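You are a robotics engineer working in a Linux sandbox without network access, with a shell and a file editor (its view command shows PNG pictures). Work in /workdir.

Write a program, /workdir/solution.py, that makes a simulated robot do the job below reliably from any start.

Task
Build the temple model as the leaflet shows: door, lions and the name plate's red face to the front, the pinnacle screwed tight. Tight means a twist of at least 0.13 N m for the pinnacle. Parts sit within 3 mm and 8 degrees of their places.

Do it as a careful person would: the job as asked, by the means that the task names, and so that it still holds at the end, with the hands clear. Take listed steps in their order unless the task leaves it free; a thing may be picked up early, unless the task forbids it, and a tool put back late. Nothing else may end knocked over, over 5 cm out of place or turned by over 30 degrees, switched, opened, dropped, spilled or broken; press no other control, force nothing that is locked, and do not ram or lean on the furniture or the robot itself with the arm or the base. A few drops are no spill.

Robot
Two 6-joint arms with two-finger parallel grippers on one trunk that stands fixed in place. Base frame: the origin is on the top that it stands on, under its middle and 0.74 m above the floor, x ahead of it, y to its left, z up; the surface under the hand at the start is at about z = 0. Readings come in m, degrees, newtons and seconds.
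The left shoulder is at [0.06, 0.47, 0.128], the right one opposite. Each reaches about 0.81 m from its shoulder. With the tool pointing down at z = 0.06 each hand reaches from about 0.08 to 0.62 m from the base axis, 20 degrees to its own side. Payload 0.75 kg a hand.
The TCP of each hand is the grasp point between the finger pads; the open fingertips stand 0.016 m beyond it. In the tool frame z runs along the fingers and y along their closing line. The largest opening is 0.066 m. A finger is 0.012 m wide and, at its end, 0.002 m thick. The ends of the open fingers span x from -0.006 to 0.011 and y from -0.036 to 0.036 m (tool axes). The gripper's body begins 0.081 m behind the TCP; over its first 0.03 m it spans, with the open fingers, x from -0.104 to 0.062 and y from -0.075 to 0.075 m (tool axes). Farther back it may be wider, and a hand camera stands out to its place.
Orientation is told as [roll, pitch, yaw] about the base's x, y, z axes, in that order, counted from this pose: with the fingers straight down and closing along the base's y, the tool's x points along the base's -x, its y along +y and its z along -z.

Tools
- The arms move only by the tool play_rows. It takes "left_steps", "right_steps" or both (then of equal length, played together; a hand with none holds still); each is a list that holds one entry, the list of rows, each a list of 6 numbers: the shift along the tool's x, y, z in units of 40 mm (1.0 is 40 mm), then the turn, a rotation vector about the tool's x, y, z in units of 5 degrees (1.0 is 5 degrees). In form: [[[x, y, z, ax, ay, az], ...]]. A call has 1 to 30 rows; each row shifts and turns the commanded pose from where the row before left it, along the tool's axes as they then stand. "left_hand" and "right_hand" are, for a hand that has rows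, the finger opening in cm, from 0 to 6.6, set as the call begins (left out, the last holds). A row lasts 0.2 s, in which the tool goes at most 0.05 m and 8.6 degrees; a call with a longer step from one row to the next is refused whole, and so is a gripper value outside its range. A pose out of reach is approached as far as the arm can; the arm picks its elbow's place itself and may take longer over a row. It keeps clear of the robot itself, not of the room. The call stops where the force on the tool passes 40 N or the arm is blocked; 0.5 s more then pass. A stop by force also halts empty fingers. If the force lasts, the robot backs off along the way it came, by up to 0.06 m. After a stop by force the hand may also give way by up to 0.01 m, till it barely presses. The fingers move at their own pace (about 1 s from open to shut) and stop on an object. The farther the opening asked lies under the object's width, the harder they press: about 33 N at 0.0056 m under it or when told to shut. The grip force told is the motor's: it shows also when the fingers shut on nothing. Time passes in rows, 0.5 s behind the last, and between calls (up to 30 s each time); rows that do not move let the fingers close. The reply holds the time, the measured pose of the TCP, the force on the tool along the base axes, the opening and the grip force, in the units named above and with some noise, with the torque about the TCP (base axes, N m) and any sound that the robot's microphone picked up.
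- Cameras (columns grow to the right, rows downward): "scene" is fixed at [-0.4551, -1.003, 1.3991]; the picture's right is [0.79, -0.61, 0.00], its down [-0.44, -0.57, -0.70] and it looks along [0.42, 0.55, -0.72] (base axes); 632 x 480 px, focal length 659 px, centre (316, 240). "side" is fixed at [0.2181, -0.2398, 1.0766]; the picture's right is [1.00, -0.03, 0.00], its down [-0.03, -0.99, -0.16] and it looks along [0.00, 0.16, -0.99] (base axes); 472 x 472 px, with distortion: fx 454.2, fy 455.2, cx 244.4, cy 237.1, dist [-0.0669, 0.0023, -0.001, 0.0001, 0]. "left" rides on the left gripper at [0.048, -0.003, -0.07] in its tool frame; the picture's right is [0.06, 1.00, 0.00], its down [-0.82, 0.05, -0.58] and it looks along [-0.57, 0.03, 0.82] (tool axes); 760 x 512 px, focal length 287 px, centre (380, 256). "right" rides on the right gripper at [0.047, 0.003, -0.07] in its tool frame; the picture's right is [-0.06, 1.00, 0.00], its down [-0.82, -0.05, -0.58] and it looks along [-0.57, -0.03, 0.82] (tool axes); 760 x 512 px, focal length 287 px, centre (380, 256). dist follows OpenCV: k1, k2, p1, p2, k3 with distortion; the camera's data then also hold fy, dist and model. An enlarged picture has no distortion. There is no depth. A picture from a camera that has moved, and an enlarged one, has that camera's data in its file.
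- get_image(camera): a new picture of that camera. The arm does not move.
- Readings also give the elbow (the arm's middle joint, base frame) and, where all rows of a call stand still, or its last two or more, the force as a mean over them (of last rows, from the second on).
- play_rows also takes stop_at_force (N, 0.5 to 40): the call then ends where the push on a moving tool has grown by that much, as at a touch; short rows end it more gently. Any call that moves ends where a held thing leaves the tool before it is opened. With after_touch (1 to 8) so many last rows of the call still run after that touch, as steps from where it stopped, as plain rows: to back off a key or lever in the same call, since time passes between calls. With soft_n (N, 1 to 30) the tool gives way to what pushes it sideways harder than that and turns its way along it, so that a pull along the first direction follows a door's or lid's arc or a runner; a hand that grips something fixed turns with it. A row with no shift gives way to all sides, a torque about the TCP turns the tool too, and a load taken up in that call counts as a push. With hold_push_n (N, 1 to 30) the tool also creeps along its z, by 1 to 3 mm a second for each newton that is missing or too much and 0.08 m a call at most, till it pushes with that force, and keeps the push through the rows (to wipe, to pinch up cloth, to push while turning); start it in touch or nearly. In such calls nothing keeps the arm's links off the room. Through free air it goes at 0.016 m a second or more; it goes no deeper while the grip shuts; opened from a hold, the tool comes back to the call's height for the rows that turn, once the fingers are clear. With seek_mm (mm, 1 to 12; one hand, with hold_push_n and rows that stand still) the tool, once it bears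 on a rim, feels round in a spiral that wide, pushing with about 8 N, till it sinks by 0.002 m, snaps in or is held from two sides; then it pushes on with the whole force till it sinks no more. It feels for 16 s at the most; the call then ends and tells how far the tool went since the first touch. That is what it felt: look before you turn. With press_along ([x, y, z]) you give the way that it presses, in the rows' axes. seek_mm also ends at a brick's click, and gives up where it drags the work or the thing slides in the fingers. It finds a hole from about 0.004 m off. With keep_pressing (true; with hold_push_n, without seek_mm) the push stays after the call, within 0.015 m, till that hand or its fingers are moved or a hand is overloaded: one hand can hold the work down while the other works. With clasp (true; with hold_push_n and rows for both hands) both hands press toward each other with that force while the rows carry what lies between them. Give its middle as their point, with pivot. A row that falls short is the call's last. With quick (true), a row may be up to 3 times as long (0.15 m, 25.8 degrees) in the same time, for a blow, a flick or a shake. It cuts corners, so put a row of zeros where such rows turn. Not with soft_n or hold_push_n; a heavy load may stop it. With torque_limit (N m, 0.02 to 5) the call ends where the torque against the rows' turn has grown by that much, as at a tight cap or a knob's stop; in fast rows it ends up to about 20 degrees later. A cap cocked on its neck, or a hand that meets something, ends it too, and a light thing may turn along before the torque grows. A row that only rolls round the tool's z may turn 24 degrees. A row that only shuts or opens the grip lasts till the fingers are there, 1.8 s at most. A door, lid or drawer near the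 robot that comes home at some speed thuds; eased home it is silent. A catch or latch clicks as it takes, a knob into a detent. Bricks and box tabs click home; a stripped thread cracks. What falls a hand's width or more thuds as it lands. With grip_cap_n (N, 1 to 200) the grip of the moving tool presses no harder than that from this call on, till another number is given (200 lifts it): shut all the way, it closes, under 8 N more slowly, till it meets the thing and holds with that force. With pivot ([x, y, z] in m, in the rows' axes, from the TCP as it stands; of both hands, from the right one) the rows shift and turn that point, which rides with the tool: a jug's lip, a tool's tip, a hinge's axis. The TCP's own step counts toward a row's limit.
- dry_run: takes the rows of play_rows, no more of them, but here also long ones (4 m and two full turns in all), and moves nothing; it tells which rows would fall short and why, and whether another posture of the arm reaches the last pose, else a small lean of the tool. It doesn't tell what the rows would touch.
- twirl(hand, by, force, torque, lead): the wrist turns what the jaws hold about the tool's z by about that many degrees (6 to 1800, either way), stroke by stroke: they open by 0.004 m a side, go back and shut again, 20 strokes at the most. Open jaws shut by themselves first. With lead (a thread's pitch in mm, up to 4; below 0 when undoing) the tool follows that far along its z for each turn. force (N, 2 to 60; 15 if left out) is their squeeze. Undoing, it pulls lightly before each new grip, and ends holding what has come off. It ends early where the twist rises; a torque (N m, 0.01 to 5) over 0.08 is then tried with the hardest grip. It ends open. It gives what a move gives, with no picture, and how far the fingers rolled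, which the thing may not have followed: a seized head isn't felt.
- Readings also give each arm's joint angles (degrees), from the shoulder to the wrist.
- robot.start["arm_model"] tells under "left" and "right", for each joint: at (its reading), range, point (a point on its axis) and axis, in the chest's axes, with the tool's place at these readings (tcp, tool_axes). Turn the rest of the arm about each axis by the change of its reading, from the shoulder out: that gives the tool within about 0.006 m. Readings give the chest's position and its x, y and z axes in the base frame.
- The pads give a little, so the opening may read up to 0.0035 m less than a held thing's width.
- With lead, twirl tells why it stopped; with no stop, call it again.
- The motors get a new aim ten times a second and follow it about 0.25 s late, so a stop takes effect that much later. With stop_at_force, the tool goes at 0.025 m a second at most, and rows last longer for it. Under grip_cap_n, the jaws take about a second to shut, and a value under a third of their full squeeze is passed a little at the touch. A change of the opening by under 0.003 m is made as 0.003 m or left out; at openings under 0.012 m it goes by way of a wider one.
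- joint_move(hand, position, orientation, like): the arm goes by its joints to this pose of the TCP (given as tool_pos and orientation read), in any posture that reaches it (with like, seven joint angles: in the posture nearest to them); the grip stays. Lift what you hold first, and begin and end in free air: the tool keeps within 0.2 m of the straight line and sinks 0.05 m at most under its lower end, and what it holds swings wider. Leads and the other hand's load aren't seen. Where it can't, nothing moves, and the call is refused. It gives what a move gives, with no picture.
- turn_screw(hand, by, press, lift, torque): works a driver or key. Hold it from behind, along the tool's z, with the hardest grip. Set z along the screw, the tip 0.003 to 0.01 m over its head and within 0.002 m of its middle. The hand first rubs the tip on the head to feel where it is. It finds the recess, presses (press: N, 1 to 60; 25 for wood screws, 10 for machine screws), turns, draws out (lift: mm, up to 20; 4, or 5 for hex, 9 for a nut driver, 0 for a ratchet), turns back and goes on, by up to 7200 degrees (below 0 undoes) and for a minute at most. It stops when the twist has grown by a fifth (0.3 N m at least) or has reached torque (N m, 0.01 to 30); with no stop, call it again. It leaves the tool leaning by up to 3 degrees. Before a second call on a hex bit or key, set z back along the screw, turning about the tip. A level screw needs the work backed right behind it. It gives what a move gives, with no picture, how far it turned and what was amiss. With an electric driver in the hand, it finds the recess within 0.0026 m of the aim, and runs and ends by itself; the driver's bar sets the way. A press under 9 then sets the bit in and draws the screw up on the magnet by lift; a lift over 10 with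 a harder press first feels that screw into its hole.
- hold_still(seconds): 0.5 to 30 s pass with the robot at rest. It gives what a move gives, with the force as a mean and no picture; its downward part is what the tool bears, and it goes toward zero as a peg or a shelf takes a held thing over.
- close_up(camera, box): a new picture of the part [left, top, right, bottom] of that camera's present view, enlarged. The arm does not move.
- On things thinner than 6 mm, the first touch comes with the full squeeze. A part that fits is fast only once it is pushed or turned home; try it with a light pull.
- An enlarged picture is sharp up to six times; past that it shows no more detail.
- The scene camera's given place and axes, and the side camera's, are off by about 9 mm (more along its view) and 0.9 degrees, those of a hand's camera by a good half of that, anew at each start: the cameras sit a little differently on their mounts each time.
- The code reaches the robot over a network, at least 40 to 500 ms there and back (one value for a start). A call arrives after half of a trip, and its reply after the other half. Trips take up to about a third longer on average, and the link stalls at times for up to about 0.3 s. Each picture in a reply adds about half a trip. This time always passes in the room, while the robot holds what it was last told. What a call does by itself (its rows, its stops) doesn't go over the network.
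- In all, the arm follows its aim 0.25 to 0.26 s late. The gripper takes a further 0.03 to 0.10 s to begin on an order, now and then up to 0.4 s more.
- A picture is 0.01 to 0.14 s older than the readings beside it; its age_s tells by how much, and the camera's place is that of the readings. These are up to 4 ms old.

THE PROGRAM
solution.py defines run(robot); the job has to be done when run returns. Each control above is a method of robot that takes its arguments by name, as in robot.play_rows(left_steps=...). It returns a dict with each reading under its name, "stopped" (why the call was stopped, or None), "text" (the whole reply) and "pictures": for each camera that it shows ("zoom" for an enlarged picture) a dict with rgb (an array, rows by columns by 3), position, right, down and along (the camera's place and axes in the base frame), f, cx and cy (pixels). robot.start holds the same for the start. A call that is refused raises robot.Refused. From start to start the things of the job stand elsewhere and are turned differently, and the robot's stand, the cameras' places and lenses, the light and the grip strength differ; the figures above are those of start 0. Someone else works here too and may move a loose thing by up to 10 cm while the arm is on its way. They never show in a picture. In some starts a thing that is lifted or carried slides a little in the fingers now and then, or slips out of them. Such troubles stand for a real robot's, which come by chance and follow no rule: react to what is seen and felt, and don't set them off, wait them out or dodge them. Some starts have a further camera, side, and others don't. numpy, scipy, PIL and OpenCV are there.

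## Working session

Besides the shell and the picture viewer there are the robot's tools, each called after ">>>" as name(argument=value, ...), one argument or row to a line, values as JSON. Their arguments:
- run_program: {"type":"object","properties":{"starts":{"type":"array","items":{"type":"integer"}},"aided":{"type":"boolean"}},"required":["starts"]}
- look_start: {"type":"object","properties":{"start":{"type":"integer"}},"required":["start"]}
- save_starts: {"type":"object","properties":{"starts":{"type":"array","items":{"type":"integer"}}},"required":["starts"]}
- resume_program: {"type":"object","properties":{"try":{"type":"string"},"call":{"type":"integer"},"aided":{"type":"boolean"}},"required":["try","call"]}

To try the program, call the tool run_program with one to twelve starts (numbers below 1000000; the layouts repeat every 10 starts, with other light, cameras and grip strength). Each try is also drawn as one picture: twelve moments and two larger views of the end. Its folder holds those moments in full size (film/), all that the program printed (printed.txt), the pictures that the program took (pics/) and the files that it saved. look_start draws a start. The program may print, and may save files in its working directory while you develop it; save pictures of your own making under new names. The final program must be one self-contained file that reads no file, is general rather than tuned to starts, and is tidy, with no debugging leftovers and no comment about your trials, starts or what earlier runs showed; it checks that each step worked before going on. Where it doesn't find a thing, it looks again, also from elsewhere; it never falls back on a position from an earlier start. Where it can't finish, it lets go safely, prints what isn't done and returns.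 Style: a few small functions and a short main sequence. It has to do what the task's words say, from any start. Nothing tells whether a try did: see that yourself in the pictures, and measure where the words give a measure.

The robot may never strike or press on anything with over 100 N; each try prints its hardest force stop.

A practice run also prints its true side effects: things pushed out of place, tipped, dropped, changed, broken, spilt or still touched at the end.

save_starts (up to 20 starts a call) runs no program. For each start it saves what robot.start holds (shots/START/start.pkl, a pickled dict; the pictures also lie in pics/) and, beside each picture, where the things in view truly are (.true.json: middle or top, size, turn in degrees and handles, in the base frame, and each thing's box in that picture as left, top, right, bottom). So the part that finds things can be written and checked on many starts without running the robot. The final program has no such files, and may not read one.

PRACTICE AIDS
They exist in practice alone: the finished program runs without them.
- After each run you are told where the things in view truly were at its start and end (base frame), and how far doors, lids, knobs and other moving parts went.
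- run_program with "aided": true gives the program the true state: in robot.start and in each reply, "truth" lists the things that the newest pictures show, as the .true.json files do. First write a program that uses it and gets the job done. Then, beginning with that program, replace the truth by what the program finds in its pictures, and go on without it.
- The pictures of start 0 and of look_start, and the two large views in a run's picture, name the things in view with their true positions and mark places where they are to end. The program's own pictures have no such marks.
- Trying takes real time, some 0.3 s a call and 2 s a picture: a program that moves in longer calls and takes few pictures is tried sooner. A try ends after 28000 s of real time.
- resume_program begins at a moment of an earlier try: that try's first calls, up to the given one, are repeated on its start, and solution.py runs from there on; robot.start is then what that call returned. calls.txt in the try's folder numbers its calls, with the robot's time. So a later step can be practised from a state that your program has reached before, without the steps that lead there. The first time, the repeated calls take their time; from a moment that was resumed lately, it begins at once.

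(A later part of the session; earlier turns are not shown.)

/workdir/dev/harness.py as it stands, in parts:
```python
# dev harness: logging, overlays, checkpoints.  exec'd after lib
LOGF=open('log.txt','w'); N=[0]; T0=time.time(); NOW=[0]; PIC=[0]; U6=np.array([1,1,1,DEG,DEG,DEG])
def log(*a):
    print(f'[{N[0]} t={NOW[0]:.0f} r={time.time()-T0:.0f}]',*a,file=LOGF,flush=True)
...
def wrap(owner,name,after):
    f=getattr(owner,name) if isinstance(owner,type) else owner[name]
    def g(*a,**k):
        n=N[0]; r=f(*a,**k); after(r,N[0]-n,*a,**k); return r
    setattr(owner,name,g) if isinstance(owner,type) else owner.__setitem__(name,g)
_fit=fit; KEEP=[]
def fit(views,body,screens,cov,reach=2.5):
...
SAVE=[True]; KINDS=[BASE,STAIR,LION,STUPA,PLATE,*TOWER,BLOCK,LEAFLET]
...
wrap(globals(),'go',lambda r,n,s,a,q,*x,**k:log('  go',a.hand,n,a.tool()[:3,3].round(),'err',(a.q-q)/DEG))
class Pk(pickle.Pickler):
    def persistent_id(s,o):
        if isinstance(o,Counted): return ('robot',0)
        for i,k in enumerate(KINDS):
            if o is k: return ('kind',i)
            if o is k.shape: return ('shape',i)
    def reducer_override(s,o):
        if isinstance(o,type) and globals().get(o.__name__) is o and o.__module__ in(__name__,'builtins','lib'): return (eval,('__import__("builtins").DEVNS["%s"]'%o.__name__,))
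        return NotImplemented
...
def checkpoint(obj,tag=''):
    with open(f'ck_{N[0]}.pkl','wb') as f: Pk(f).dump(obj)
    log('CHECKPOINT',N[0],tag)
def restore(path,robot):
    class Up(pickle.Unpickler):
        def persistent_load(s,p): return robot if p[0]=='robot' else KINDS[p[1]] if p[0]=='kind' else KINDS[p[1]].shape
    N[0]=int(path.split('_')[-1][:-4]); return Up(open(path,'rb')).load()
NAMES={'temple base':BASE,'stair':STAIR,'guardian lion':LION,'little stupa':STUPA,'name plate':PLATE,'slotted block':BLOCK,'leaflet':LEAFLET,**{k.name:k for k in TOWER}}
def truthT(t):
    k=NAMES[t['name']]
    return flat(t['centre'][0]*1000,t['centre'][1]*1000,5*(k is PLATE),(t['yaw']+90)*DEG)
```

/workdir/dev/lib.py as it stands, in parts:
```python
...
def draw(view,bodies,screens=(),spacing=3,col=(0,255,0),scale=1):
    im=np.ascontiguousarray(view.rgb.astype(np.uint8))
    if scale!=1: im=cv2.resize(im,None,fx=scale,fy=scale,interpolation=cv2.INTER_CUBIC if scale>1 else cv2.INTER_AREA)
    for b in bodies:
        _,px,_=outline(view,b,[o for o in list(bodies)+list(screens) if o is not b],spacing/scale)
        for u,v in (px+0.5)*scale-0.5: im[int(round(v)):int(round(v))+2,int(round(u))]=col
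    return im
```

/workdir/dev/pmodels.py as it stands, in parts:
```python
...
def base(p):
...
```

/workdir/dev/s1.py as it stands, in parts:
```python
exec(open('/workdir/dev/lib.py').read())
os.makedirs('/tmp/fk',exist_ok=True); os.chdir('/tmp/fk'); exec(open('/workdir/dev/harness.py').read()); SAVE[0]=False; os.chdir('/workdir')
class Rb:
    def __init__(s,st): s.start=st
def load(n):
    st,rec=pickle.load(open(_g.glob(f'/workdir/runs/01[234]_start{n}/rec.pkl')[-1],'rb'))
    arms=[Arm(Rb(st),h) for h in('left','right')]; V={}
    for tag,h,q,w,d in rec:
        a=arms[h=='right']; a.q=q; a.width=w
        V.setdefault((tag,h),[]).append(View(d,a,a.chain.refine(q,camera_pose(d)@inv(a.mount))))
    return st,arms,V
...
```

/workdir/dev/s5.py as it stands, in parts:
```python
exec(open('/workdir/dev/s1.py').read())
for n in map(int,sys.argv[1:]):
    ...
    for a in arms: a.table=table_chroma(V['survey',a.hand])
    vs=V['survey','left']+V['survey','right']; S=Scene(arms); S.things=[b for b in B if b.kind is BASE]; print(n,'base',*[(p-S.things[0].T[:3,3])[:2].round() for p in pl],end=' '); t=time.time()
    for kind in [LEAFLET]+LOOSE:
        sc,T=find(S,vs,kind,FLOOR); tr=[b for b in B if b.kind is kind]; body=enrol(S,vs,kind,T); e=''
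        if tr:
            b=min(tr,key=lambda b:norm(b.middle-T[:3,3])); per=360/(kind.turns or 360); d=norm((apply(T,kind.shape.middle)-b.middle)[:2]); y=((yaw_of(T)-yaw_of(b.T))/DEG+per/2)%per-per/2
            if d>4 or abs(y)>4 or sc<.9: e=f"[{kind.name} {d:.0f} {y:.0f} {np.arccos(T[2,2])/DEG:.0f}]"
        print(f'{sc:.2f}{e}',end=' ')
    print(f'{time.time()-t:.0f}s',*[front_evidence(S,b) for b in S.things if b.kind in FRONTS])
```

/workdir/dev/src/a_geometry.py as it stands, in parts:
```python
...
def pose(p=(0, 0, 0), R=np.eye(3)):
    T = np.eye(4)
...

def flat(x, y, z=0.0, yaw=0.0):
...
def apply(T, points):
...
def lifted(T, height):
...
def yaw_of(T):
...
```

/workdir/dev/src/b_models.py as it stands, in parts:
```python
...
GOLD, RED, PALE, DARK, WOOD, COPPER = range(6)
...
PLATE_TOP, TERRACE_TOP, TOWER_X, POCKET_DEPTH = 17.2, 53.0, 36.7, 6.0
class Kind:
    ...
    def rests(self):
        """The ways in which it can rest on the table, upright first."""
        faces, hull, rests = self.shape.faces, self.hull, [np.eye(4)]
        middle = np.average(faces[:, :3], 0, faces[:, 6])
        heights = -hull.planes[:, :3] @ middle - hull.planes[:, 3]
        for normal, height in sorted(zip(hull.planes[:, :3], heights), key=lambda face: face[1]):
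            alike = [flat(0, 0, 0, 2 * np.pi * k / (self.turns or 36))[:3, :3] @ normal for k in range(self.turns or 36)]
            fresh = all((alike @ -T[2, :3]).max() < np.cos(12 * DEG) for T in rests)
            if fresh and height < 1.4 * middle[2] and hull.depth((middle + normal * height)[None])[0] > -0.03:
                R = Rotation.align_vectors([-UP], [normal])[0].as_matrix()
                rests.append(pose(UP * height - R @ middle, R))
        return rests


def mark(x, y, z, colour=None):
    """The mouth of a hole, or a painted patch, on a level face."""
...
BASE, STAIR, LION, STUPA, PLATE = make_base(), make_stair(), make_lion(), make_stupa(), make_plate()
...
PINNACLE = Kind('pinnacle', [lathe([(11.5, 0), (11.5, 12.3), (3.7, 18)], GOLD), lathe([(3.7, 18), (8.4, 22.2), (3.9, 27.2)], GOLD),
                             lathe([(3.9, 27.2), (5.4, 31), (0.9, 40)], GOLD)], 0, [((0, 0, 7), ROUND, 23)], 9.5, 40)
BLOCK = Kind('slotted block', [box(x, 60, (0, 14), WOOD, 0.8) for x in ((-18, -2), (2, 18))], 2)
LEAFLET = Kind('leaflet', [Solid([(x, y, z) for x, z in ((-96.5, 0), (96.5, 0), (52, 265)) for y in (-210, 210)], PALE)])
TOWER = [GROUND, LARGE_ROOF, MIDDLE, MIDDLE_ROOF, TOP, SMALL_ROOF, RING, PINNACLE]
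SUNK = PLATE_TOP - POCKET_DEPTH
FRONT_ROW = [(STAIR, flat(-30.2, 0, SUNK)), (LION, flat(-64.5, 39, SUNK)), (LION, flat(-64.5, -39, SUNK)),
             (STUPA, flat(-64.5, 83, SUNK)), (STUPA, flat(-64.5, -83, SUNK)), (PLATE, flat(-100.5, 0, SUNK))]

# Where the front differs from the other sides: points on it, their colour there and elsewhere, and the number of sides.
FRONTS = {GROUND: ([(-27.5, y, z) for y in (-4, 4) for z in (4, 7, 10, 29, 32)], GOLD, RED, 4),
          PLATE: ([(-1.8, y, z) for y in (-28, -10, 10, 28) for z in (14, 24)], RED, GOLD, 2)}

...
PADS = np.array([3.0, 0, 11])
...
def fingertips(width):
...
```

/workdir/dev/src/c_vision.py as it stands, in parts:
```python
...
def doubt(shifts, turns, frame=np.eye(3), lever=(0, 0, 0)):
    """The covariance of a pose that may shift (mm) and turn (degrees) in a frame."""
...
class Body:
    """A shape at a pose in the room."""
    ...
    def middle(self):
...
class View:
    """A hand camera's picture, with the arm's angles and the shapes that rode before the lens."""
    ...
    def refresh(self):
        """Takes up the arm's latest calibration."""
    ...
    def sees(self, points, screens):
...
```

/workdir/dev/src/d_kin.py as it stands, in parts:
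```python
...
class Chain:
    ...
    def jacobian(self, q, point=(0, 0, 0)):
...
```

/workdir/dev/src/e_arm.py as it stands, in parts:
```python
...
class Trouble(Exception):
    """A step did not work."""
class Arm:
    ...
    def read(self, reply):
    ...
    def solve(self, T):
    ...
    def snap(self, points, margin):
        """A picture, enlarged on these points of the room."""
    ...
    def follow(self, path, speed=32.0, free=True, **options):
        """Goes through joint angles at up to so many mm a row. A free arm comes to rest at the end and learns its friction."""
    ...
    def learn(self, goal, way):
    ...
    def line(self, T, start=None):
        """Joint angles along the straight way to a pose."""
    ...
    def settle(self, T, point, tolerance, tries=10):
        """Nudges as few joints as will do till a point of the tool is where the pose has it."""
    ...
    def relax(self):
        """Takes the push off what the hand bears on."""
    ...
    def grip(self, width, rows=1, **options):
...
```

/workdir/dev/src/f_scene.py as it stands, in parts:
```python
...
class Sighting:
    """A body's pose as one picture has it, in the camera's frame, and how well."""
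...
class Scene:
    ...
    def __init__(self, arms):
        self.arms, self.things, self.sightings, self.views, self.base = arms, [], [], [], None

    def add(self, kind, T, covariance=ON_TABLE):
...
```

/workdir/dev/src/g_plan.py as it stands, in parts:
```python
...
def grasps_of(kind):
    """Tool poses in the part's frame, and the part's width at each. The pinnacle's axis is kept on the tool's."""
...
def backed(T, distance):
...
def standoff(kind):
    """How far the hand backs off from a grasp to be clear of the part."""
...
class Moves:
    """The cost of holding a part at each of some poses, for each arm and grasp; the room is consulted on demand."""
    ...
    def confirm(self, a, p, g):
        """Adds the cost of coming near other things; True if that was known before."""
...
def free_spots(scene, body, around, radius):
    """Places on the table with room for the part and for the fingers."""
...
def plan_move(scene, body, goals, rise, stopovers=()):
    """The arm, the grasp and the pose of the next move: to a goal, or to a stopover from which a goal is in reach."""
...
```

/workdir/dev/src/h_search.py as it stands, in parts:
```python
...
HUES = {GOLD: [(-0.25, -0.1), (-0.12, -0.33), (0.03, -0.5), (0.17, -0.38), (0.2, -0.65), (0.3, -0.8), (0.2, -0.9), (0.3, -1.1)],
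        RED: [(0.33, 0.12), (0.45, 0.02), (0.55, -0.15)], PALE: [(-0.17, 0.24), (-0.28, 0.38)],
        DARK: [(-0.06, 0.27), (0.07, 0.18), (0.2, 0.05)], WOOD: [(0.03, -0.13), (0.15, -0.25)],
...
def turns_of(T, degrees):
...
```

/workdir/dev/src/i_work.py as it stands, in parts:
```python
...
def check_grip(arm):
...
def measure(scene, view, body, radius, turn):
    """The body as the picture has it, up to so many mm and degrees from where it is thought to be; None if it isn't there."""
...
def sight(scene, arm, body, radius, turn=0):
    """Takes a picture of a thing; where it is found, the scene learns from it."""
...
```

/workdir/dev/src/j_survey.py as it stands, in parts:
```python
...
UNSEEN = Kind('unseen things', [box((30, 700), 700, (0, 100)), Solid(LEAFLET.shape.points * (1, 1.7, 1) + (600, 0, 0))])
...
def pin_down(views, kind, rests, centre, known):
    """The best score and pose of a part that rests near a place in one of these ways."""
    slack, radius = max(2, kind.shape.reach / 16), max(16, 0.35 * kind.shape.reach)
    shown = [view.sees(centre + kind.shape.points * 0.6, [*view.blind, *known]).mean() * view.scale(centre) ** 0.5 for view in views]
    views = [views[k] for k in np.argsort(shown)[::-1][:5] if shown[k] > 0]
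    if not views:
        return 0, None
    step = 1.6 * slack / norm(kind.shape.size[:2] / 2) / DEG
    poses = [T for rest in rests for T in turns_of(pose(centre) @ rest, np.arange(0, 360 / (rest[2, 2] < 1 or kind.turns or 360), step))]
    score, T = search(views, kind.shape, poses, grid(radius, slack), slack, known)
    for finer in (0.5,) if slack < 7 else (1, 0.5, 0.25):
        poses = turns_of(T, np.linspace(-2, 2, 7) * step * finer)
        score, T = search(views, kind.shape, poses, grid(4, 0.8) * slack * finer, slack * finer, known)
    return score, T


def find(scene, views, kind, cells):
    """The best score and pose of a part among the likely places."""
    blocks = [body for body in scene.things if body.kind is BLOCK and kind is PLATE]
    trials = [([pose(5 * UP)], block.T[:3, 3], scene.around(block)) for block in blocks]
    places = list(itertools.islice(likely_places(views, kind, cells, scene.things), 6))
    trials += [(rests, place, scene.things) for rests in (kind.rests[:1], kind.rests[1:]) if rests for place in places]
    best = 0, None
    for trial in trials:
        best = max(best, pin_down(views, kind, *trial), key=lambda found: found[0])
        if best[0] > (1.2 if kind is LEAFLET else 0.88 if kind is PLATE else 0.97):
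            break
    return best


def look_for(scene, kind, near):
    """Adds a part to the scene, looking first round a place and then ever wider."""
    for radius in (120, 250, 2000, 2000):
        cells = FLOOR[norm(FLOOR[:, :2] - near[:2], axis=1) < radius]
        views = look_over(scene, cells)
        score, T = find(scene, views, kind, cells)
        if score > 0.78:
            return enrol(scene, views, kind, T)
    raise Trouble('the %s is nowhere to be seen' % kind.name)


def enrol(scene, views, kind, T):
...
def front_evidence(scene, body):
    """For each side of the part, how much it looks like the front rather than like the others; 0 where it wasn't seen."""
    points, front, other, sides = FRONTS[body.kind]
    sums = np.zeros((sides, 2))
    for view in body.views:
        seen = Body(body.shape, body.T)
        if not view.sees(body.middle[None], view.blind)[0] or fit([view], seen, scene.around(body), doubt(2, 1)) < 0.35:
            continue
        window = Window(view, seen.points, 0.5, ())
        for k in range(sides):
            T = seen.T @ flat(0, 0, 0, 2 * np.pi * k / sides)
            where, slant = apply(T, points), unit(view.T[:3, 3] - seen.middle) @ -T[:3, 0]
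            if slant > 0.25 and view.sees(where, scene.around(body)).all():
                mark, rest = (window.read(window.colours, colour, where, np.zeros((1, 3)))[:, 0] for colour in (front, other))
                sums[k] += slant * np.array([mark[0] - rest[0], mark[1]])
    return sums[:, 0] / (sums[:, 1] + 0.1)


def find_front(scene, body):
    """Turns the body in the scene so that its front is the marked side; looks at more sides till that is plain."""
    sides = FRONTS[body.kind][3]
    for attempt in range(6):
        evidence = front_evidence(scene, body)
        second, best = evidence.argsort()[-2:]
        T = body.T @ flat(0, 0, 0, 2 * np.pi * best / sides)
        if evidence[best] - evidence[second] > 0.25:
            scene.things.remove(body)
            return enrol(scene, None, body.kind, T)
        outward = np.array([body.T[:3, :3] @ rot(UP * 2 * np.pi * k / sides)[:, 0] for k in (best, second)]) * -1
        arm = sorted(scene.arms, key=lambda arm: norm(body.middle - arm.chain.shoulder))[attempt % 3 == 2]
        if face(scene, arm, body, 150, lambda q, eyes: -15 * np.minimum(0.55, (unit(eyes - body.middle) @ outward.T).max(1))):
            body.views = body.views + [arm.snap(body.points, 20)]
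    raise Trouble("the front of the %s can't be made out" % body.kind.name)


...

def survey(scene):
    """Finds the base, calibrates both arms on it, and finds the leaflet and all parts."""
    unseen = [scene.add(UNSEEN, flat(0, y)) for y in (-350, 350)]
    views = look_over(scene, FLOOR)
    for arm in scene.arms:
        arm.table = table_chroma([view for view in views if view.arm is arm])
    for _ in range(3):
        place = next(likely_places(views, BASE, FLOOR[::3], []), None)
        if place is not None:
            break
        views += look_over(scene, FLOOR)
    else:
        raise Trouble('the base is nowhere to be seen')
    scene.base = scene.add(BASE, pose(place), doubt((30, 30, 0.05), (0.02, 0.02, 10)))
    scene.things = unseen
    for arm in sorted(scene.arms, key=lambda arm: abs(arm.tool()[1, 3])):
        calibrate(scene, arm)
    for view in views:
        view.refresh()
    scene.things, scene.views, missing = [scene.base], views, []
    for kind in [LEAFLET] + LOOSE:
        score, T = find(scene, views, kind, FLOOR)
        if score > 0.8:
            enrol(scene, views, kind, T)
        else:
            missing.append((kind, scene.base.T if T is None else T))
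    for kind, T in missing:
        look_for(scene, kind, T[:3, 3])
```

```bash
cd /workdir; cat > dev/src/k_build.py <<'E'


# ---------------------------------------------------------------- taking and setting down

ROUGH = np.array([1.3, 1.3, 1.5, 2 * DEG, 2 * DEG, 2.5 * DEG])
FINE = np.array([0.4, 0.4, 2.0, 1.3 * DEG, 1.3 * DEG, 1 * DEG])
SEATED = doubt((0.7, 0.7, 0.4), (0.3, 0.3, 2))


def held_pose(arm):
    return arm.tool() @ arm.load.T


def holding(arm, T):
    """The tool's pose that brings the held part to this pose."""
    return T @ inv(arm.load.T)


def look_at_load(arm, covariance):
    """Measures how the part sits in the fingers; returns how well it matched."""
    view = arm.snap(apply(held_pose(arm), arm.load.shape.points), 8)
    tool = arm.tool(view.q)
    view.blind, seen = view.blind[:1], Body(arm.load.shape, tool @ arm.load.T)
    match = refit(view, seen, [], covariance, 5, 0.55)
    if match > 0.4:
        arm.load.T = inv(tool) @ seen.T
    return match


def in_fingers(arm, slide, swing):
    tool = arm.tool()
    return doubt((slide, 0.5, slide), (0.7, swing, 0.7), tool[:3, :3], held_pose(arm)[:3, 3] - apply(tool, PADS))


def lose(scene, body):
    scene.things.remove(body)
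    scene.lost.append((body.kind, body.middle))


def take(scene, arm, body, grasp, width):
    """Looks at a part from above its grasp, takes it and lifts it."""
    go(scene, arm, arm.solve(backed(body.T @ grasp, standoff(body.kind) + 20)))
    if not sight(scene, arm, body, 10, 6):
        lose(scene, body)
        raise Trouble('the %s is not where it was' % body.kind.name)
    T = body.T @ grasp
    arm.follow(arm.line(backed(T, 8)), 14, **{arm.hand + '_hand': min(width + 14, OPEN) / 10})
    arm.settle(backed(T, 8), PADS, 1.5 * ROUGH)
    arm.follow(arm.line(T), 6)
    arm.settle(T, PADS, ROUGH)
    arm.grip(0)
    if abs(arm.width + 1.2 - width) > min(3.5, width / 2):
        withdraw(arm, body.kind, width + 14)
        lose(scene, body)
        raise Trouble('the fingers missed the %s' % body.kind.name)
    scene.things.remove(body)
    arm.load = Body(body.shape, inv(arm.tool()) @ body.T, body.kind)
    arm.load.width = arm.width
    look_at_load(arm, doubt((1.5, 1.5, 0.15), (0.7, 0.7, 2)))
    arm.follow(arm.line(lifted(arm.tool(), 28)), 12)
    check_grip(arm)


def withdraw(arm, kind, opening):
    arm.grip(opening)
    arm.follow(arm.line(backed(arm.tool(), standoff(kind))), 12)


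def let_go(arm):
    """Opens the fingers and backs off; returns where the part was left."""
    arm.relax()
    kind, T, arm.load = arm.load.kind, held_pose(arm), None
    withdraw(arm, kind, arm.width + 11)
    return T


def set_down(scene, arm, goal):
    """Stands the held part on the table."""
    kind = arm.load.kind
    go(scene, arm, arm.solve(holding(arm, lifted(goal, 25))))
    look_at_load(arm, in_fingers(arm, 1, 2))
    arm.follow(arm.line(holding(arm, lifted(goal, -2))), 7, free=False)
    T = let_go(arm)
    return enrol(scene, None, kind, flat(*T[:2, 3], 0, yaw_of(T)) if T[2, 2] > 0.8 else T)


def enter(arm, rim):
    """One try at getting the part into its place from just above; returns where it came to rest, from the rim.

    The shoulder alone makes the last of the way, so that the other joints' friction holds the aim."""
    q = arm.solve(holding(arm, rim))
    sink = np.eye(6)[1] / -arm.chain.jacobian(q, arm.load.T[:3, 3])[2, 1]
    hover = arm.tool(q - 3.5 * sink)
    arm.follow(arm.line(hover), 10)
    arm.settle(hover, arm.load.T[:3, 3], FINE)
    arm.follow([arm.q + sink * (held_pose(arm)[2, 3] - rim[2, 3] + 5)], 10, free=False)
    check_grip(arm)
    return gap(held_pose(arm), rim)


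def insert(arm, goal):
    """Feels for the part's place, each time where it is likeliest, and then pushes the part home."""
    kind = arm.load.kind
    guesses = RANDOM.normal(size=(500, 3)) * RANDOM.choice((0.6, 1.4), (500, 1)) * (1, 1, 0)
    near, odds, aim = norm(guesses[:, None] - guesses, axis=2) < 0.7, np.ones(500), np.zeros(3)
    for _ in range(12):
        rest = enter(arm, pose(aim) @ lifted(goal, kind.goes_in))
        aim = aim + rest[:3] * (1, 1, 0)
        if rest[2] < -2.8:
            arm.follow(arm.line(holding(arm, pose(aim) @ lifted(goal, -4))), 5, free=False)
            return
        odds *= 1 - 0.85 * (norm(guesses - aim, axis=1) < 0.7)
        aim = guesses[(near @ odds).argmax()]
    arm.follow(arm.line(lifted(arm.tool(), 20)), 10)
    raise Trouble("the %s won't go into its place" % kind.name)


def table_poses(scene, body, rest, tilts=(0,)):
    """Poses in which the part may be left on the table for a while."""
    spots = free_spots(scene, body, np.array([280, np.clip(body.T[1, 3], -300, 100)]), 245)
    spots = spots[norm(spots - (body.T[:2, 3] + scene.base.T[:2, 3]) / 2, axis=1).argsort()][:90:3]
    tilted = [pose(UP * abs(np.sin(tilt * DEG)) * body.shape.size[0] / 2, rot((0, tilt * DEG, 0))) @ rest for tilt in tilts]
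    turns = range(0, 360 // (rest[2, 2] < 0.9 or body.kind.turns or 360), 30)
    return [flat(*spot, 0, turn * DEG) @ T for spot in spots for turn in turns for T in tilted]


def seat_of(scene, seat):
    """The thing that a seat lies on, and the seat in that thing's frame."""
    below = [body for body in scene.things if body.placed and body.kind.top and body.kind.turns]
    if seat[2, 3] < TERRACE_TOP or not below:
        return scene.base, seat
    anchor = max(below, key=lambda body: body.T[2, 3])
    return anchor, inv(anchor.seat) @ seat


def carry(scene, body, seat):
    """Moves a part to its seat, or else to where it can be taken better; True if it is in its seat."""
    kind = body.kind
    seats = [seat @ flat(0, 0, 0, 2 * np.pi * k / (kind.turns or 1)) for k in range(kind.turns or 1)]
    seats = turns_of(seat, range(0, 360, 30)) if not kind.turns else seats
    if body.upright:
        plan = plan_move(scene, body, [scene.base.T @ T for T in seats], kind.goes_in + 22, table_poses(scene, body, np.eye(4)))
    else:
        lying = pose(-body.T[:3, 3] * (1, 1, 0)) @ body.T
        plan = plan_move(scene, body, table_poses(scene, body, np.eye(4), (0, 18, -18)), 25, table_poses(scene, body, lying))
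    if plan is None:
        raise Trouble("the %s can't be taken where it is" % kind.name)
    arm, index, goal, direct = plan
    grasp, width = (values[index] for values in grasps_of(kind))
    if not (direct and body.upright):
        take(scene, arm, body, grasp, width)
        set_down(scene, arm, goal)
        return False
    seat = inv(scene.base.T) @ goal
    anchor, offset = seat_of(scene, seat)
    if kind in TOWER:
        go(scene, arm, arm.solve(lifted(goal, kind.goes_in + 22) @ grasp))
        sight(scene, arm, anchor, 4)
    take(scene, arm, body, grasp, width)
    go(scene, arm, arm.solve(holding(arm, lifted(anchor.T @ offset, kind.goes_in + 22))))
    look_at_load(arm, in_fingers(arm, 1, 2))
    if kind not in TOWER or kind.shape.size[0] < 60:
        sight(scene, arm, anchor, 3)
    insert(arm, anchor.T @ offset)
    body = scene.add(kind, let_go(arm), doubt(2, 2))
    body.seat, body.views = seat, None
    return check_seat(scene, arm, body, anchor.T @ offset)


def check_seat(scene, arm, body, goal):
    """Looks whether the part sits in its place."""
    view = arm.snap(body.points, 12)
    seen = measure(scene, view, body, 5, 0)
    if seen is None:
        lose(scene, body)
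        raise Trouble("the %s didn't stay where it was put" % body.kind.name)
    miss = gap(seen.T, goal)
    if norm(miss[:3]) > 3 and body.kind is not PINNACLE or norm(miss[3:5]) > 6 * DEG:
        body.T = body.expected = seen.T
        return False
    body.T, body.expected, body.prior, body.placed = goal, goal, inv(SEATED), True
    learn(scene, view, body, seen)
    return True


def recover(scene):
    """After a mishap: notes what has left the fingers, stands down what hasn't, and looks for what is lost."""
    for arm in scene.arms:
        if arm.load and arm.width < 0.3 * arm.load.width:
            scene.lost.append((arm.load.kind, held_pose(arm)[:3, 3]))
            arm.load = None
        if arm.load:
            body = Body(arm.load.shape, held_pose(arm), arm.load.kind)
            moves = Moves(scene, body, table_poses(scene, body, np.eye(4)), 25)
            a, g = scene.arms.index(arm), norm(moves.grasps - inv(arm.load.T), axis=(1, 2)).argmin()
            while not moves.confirm(a, moves.cost[a, :, g].argmin(), g):
                pass
            set_down(scene, arm, moves.poses[moves.cost[a, :, g].argmin()])
        elif arm.width < 40:
            arm.grip(OPEN)
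    while scene.lost:
        look_for(scene, *scene.lost[0])
        del scene.lost[0]


def put_in(scene, kind, seat):
    """Gets a part of this kind into the seat."""
    for _ in range(8):
        try:
            recover(scene)
            loose = [body for body in scene.things if body.kind is kind and not body.placed]
            body = min(loose, key=lambda body: norm(body.middle - apply(scene.base.T, seat[:3, 3])))
            if kind in FRONTS and body.views:
                body = find_front(scene, body)
            if carry(scene, body, seat):
                return
        except Trouble as trouble:
            print(trouble)
    raise Trouble('the %s is not in its place' % kind.name)
E
python3 - <<'E'
def sub(p,*pairs):
    p='/workdir/dev/'+p; s=open(p).read()
    for a,b in pairs:
        assert a in s,(p,a)
        s=s.replace(a,b)
    open(p,'w').write(s)
sub('src/f_scene.py',("self.views, self.base = arms, [], [], [], None","self.lost, self.base = arms, [], [], [], None"))
sub('src/j_survey.py',("scene.things, scene.views, missing = [scene.base], views, []","scene.things, missing = [scene.base], []"))
sub('src/b_models.py',("                R = Rotation.align","                normal = normal if self.turns else np.array([norm(normal[:2]), 0, normal[2]])\n                R = Rotation.align"),
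("(PLATE, flat(-100.5, 0, SUNK))]\n","(PLATE, flat(-100.5, 0, SUNK))]\nSTEPS = FRONT_ROW + [(kind, flat(TOWER_X, 0, TERRACE_TOP + sum(below.top for below in TOWER[:k]))) for k, kind in enumerate(TOWER)]\n"))
sub('src/k_build.py',("""    seats = [seat @ flat(0, 0, 0, 2 * np.pi * k / (kind.turns or 1)) for k in range(kind.turns or 1)]
    seats = turns_of(seat, range(0, 360, 30)) if not kind.turns else seats
""","""    seats = turns_of(seat, range(0, 360, 360 // (kind.turns or 12)))
"""))
s=open('/workdir/dev/harness.py').read()
a=s.index('_fit=fit'); b=s.index('class Pk')
s=s[:a]+'''SAVE=[True]; KINDS=[BASE,STAIR,LION,STUPA,PLATE,*TOWER,BLOCK,LEAFLET,UNSEEN]
def kname(body): return next((k.name for k in KINDS if k.shape is body.shape),'tips').replace(' ','_')
LAST={}
_refit=refit
def refit(view,body,screens,cov,*a):
    T=body.T; m=_refit(view,body,screens,cov,*a)
    if SAVE[0]:
        PIC[0]+=1; name=kname(body); who=sys._getframe(1).f_code.co_name
        log(f'  fit {PIC[0]} {who} {name} {view.arm.hand} m={m:.2f}'+(f" s={LAST['s']:.2f}" if who!='look_at_load' else ''),gap(body.T,T)/U6)
        cv2.imwrite(f'fit_{PIC[0]:03d}_{name}.jpg',draw(view,[body],screens,5)[...,::-1],[1,88])
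    return m
wrap(globals(),'search',lambda r,n,*a,**k:LAST.update(s=r[0]))
wrap(globals(),'measure',lambda r,n,s,v,b,*a:log('  measure',kname(b),None if r is None else gap(r.T,b.T)/U6))
wrap(globals(),'find',lambda r,n,s,v,k,*a:log(' find',k.name,round(r[0],2),None if r[1] is None else (r[1][:3,3].round(),round(yaw_of(r[1])/DEG),round(np.arccos(min(1,r[1][2,2]))/DEG))))
wrap(globals(),'front_evidence',lambda r,n,s,b:log(' front',b.kind.name,r))
wrap(globals(),'calibrate',lambda r,n,s,a:log('CAL',a.hand,a.errors[:6]/DEG,a.errors[12:18]/U6,s.base.T[:3,3],yaw_of(s.base.T)/DEG))
wrap(globals(),'plan_move',lambda r,n,s,b,*a:log('PLAN',b.kind.name,b.T[:3,3].round(),r and (r[0].hand,'lean',round(np.arccos(-grasps_of(b.kind)[0][r[1]][2,2])/DEG),r[2][:3,3].round(),r[3])))
wrap(globals(),'insert',lambda r,n,a,g:log(' down',gap(held_pose(a),g)/U6,a.reply[a.hand+'_wrist_force']))
wrap(globals(),'check_seat',lambda r,n,s,a,b,g:log('SEAT',b.kind.name,r,gap(b.T,g)/U6))
wrap(Arm,'settle',lambda r,n,a,T,p,tol,**k:(n or not r) and log('  settle',r,n,gap(T@pose(p),a.tool()@pose(p))/U6))
wrap(Arm,'grip',lambda r,n,a,w,*x,**k:log('  grip',round(w,1),'->',a.width,a.reply[a.hand+'_grasp_force']))
wrap(globals(),'enter',lambda r,n,a,*x,**k:log(' enter',r/U6,'F',a.reply[a.hand+'_wrist_force']))
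wrap(globals(),'go',lambda r,n,s,a,q,*x,**k:log('  go',a.hand,n,a.tool()[:3,3].round()))
def print(*a,**k):
    if k: return builtins.print(*a,**k)
    log('PRINT',*a); builtins.print(*a)
'''+s[b:]
s=s.replace("    with open(f'ck_{N[0]}.pkl','wb') as f: Pk(f).dump(obj)\n","    with open(f'ck_{N[0]}.pkl','wb') as f: Pk(f).dump(obj)\n").replace("        if isinstance(o,Counted): return ('robot',0)\n","        if isinstance(o,Counted): return ('robot',0)\n        if isinstance(o,View) and not hasattr(o,'saving'):\n            if not hasattr(o,'file'):\n                o.file=os.path.abspath(f'view_{id(o)}.png'); cv2.imwrite(o.file,o.rgb)\n            return ('view',(o.file,o.f,o.centre,o.size,o.q,o.arm.hand,o.riders))\n")
s=s.replace("        def persistent_load(s,p): return robot if p[0]=='robot' else KINDS[p[1]] if p[0]=='kind' else KINDS[p[1]].shape\n    N[0]=int(path.split('_')[-1][:-4]); return Up(open(path,'rb')).load()",
"""        def persistent_load(s,p):
            if p[0]=='view':
                if p[1][0] not in vs:
                    v=vs[p[1][0]]=View.__new__(View); v.file,v.f,v.centre,v.size,v.q,v.arm,v.riders=p[1]; v.rgb=cv2.imread(v.file)
                return vs[p[1][0]]
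            return robot if p[0]=='robot' else KINDS[p[1]] if p[0]=='kind' else KINDS[p[1]].shape
    vs={}; N[0]=int(path.split('_')[-1][:-4]); S=Up(open(path,'rb')).load()
    for v in vs.values(): v.arm=S.arms[v.arm=='right']; v.refresh()
    return S""")
s=s.replace("# dev harness: logging, overlays, checkpoints.  exec'd after lib\n","# dev harness: logging, overlays, checkpoints.  exec'd after lib\nimport builtins\n")
open('/workdir/dev/harness.py','w').write(s)
E
export OMP_NUM_THREADS=1 OPENBLAS_NUM_THREADS=1; sed -i 's/^class Rb:/print=builtins.print\nclass Rb:/' dev/s1.py; time (python3 dev/s5.py 20 21 22 23 > dev/o1.txt 2>&1 &  python3 dev/s5.py 25 26 27 28 29 > dev/o2.txt 2>&1; wait); cat dev/o1.txt dev/o2.txt
```

```text
20 base [ 1. -1.] [-219.  524.] 1.29 1.39 1.23 1.31 1.27[ground storey 2 -179 0] 1.32 1.17 1.31 1.11 1.17 1.11 1.11 1.04 1.07 1.06 1.20 22s [-0.48 -0.58  0.85  0.  ] [0.21 0.  ]
21 base [-9. 40.] [-289. -335.] 1.29 1.21 1.30 1.43 1.24 1.22 1.26 1.38 1.23 1.18 1.23 1.21 1.09 1.13 0.88[pinnacle 1 -0 107] 1.37 26s [ 0.84 -0.42 -0.54  0.  ] [-0.16  0.  ]
22 base [  9. -20.] [-296. -335.] 1.30 1.32 1.11 1.28 1.28 1.20 1.27 1.31 1.21 1.17 1.03 1.10 0.98 1.05 0.87[pinnacle 1 -0 107] 1.26 24s [ 0.   -0.51 -0.36 -0.28] [0.2 0. ]
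23 base [-9. 40.] [ -9. -50.] 1.32 1.24 1.19 1.32 1.30[ground storey 0 89 0] 1.30 1.17 1.16 1.19 1.15 1.07 1.09 1.00 1.02 1.09 1.19 23s [-0.34  0.   -0.55  0.  ] [0.28 0.  ]
25 base [ 12. -32.] [47. 43.] 1.29 1.26 1.23 1.23 1.15[ground storey 1 -90 0] 1.20 1.22 1.19 1.13 1.01 0.99 1.15 1.02 1.06 1.09 1.38 23s [-0.3   0.    0.   -0.27] [-0.07 -0.59]
26 base [-15.  27.] [-255. -288.] 1.23[leaflet 3 180 0] 1.24 1.21 1.27 1.19[ground storey 2 180 0] 1.23 1.21 1.10 1.11 1.20 1.14 1.08 1.10 0.96 1.17 1.37 38s [ 0.   -0.42  0.    0.  ] [0.2 0. ]
27 base [-15.   3.] [-295. -417.] 1.28 1.30 1.22 1.21 1.28 1.27 1.20 1.32 1.20 1.16 1.08 1.06 1.00 1.06 1.02 1.22 19s [ 0.    0.   -0.5  -0.58] [0.17 0.  ]
28 base [18. -3.] [308.  87.] 1.24 1.27 1.23 1.34 1.15 1.15 1.19 1.13 1.07 1.13 1.03 1.10[name plate 1 180 0] 1.02 1.02 1.08 1.35 19s [ 0.   -0.47 -0.12 -0.54] [ 0.   -0.02]
29 base [  3. -33.] [328.  57.] 1.32 1.31 1.32 1.20 1.07[ground storey 4 -90 0] 1.11 1.06 1.07 1.04 1.00 0.93[slotted block 2 10 180] 0.77[name plate 4 179 0] 0.96 0.88[lion 3 -0 0] 0.65[pinnacle 11 -0 0] 1.29 78s [ 0.    0.   -0.55 -0.19] [ 0.   -0.14]
real	2m59.453s
user	4m33.285s
sys	0m2.652s
```

```bash
cd /workdir; cat > dev/ed.py <<'E'
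def sub(p,*pairs):
    p='/workdir/dev/'+p; s=open(p).read()
    for a,b in pairs:
        assert a in s,(p,a)
        s=s.replace(a,b)
    open(p,'w').write(s)
E
cd dev; python3 - <<'E'
from ed import sub
sub('src/h_search.py',("RED: [(0.33, 0.12), (0.45, 0.02), (0.55, -0.15)]","RED: [(0.33, 0.12), (0.45, 0.02), (0.55, -0.15), (0.7, -0.12), (0.8, -0.25), (0.65, -0.3)]"))
sub('src/b_models.py',("their colour there and elsewhere, and","their colour, and"),("GOLD, RED, 4)","GOLD, 4)"),("for z in (14, 24)], RED, GOLD, 2)","for z in (13, 15, 24, 25)], RED, 2)"))
sub('src/j_survey.py',("points, front, other, sides = FRONTS","points, colour, sides = FRONTS"),("FRONTS[body.kind][3]","FRONTS[body.kind][2]"),
("""                mark, rest = (window.read(window.colours, colour, where, np.zeros((1, 3)))[:, 0] for colour in (front, other))
                sums[k] += slant * np.array([mark[0] - rest[0], mark[1]])
    return sums[:, 0] / (sums[:, 1] + 0.1)""","""                sums[k] += slant * window.read(window.colours, colour, where, np.zeros((1, 3)))[:, 0]
    return (sums[:, 0] - 0.33 * sums[:, 1]) / (sums[:, 1] + 0.1)"""),
("evidence[second] > 0.25","evidence[second] > 0.17"),
("""    for finer in (0.5,) if slack < 7 else (1, 0.5, 0.25):
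        poses = turns_of(T, np.linspace(-2, 2, 7) * step * finer)
""","""    for finer in (0.5,) if slack < 7 else (1, 0.5, 0.25):
        ways = (0, 90, 180, 270) if kind.turns == 1 and T[2, 2] > 0.99 else (0,)
        poses = turns_of(T, np.add.outer(ways, np.linspace(-2, 2, 5) * step * finer).ravel())
"""),
("    trials += [(rests, place, scene.things) for rests in (kind.rests[:1], kind.rests[1:]) if rests for place in places]",
 "    ways = [kind.rests[:1]] + [kind.rests[1:]] * bool(kind.grips and kind.rests[1:])\n    trials += [(rests, place, scene.things) for rests in ways for place in places]"),
("    for view in views:\n        view.refresh()\n    scene.things, missing = [scene.base], []\n","    scene.things, missing = [scene.base], []\n    learn_from(scene, views, scene.base)\n"),
("            enrol(scene, views, kind, T)\n        else:","            learn_from(scene, views * (kind in TOWER[:6]), enrol(scene, views, kind, T))\n        else:"),
("def survey(scene):","""def learn_from(scene, views, body):
    \"\"\"Improves the calibration by all views that show a thing.\"\"\"
    for view in views:
        view.refresh()
        seen = view.sees(body.middle[None], view.blind)[0] and measure(scene, view, body, 6, 0)
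        if seen:
            learn(scene, view, body, seen)
    for view in views:
        view.refresh()


def survey(scene):"""))
sub('s5.py',("print(n,'base'","""S.base=S.things[0]; S.base.expected=S.base.T; S.base.prior=inv(doubt((30,30,.05),(.02,.02,10)))
    for a in arms:
        view=V['tips',a.hand][0]; view.blind, tips = [], Body(fingertips(a.width), a.tool(view.q)); S.sightings.append(Sighting(view, tips, [], None))
        for v in V['base',a.hand]:
            b=Body(BASE.shape,S.base.T)
            if fit([v],b,[],doubt(3,1))>.6: S.sightings.append(Sighting(v,b,[],S.base))
    B0=S.base.T; learn_from(S,vs,S.base); print(n,'base'"""),
("body=enrol(S,vs,kind,T); e=''","body=enrol(S,vs,kind,T); learn_from(S,vs*(kind in TOWER[:6]),body); e=''; T=B0@inv(S.base.T)@body.T"),("if d>4 or","if d>2.5 or"),("print(f'{time.time()-t:.0f}s',","print(f'{time.time()-t:.0f}s',len(S.sightings),np.percentile([s.miss for s in S.sightings],(50,90,100)),"))
E
cd ..; export OMP_NUM_THREADS=1 OPENBLAS_NUM_THREADS=1; time (python3 dev/s5.py 20 21 22 23 > dev/o1.txt 2>&1 &  python3 dev/s5.py 25 26 27 28 29 > dev/o2.txt 2>&1; wait); cat dev/o1.txt dev/o2.txt
```

```text
20 base [ 1. -1.] [-219.  524.] 1.26 1.38 1.29 1.34 1.29[ground storey 1 90 0] 1.35 1.18 1.33 1.18 1.17 1.16 1.19 1.07 1.09 1.10 1.39 25s 53 [1.13 2.05 2.84] [ 0.   -0.29 -0.31  0.54] [0.15 0.  ]
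21 base [-9. 40.] [-289. -335.] 1.27 1.21 1.26 1.40 1.27[ground storey 1 -90 0] 1.22 1.29 1.41 1.28 1.21 1.23 1.22[name plate 1 180 0] 1.09 1.14 0.89[pinnacle 1 0 107] 1.38 25s 38 [1.01 2.08 3.79] [ 0.    0.55 -0.26 -0.27] [ 0.   -0.24]
22 base [  8. -20.] [-297. -335.] 1.28 1.31 1.13 1.29 1.28 1.24 1.27 1.34 1.25 1.19 1.04 1.16 1.07 1.06 0.84[pinnacle 1 0 107] 1.25 24s 38 [1.   1.77 2.42] [ 0.   -0.29 -0.25 -0.23] [0.04 0.  ]
23 base [-10.  40.] [-10. -50.] 1.29 1.22 1.18 1.30 1.31 1.33 1.18 1.18 1.24 1.17 1.14 1.21 1.01 1.03 1.09 1.20 22s 42 [1.24 2.01 2.85] [ 0.   -0.28  0.   -0.3 ] [0.37 0.  ]
25 base [ 11. -31.] [46. 44.] 1.28 1.25 1.22 1.21 1.27 1.25 1.26 1.28 1.17 1.11 1.04 1.20 1.07 1.08 1.17 1.42 25s 37 [1.05 2.62 4.19] [ 0.    0.   -0.29 -0.28] [-0.17 -0.24]
26 base [-16.  27.] [-256. -288.] 1.37[leaflet 4 -0 0] 1.22 1.23 1.24 1.20[ground storey 1 90 0] 1.26 1.33 1.15 1.18 1.21 1.15 1.11 1.15 1.03 1.19 1.36 22s 35 [1.23 1.99 2.6 ] [ 0.    0.   -0.26  0.  ] [0.2 0. ]
27 base [-17.   2.] [-297. -418.] 1.25[leaflet 4 -179 0] 1.32 1.18 1.35 1.27 1.34 1.17 1.35 1.23 1.19 1.07 1.08 1.00 1.08 1.15 1.26 20s 39 [1.06 1.94 3.93] [ 0.    0.   -0.25 -0.31] [-0.1  0. ]
28 base [19. -4.] [309.  86.] 1.30 1.28 1.27 1.36 1.26 1.32 1.25 1.11 1.25 1.25 1.10 1.08[name plate 1 179 0] 1.07 1.09 1.12 1.36 19s 40 [0.88 1.76 2.54] [ 0.   -0.3  -0.24 -0.3 ] [ 0.   -0.19]
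29 base [  4. -33.] [329.  57.] 1.31 1.32 1.30 1.25 1.19 1.28 1.23 1.18 1.22 1.20 1.05 1.17 1.05 0.95 0.66[pinnacle 11 0 0] 1.29 37s 42 [1.12 1.98 3.26] [ 0.   -0.3  -0.24  0.  ] [0.18 0.  ]
real	2m10.783s
user	3m49.541s
sys	0m2.883s
```

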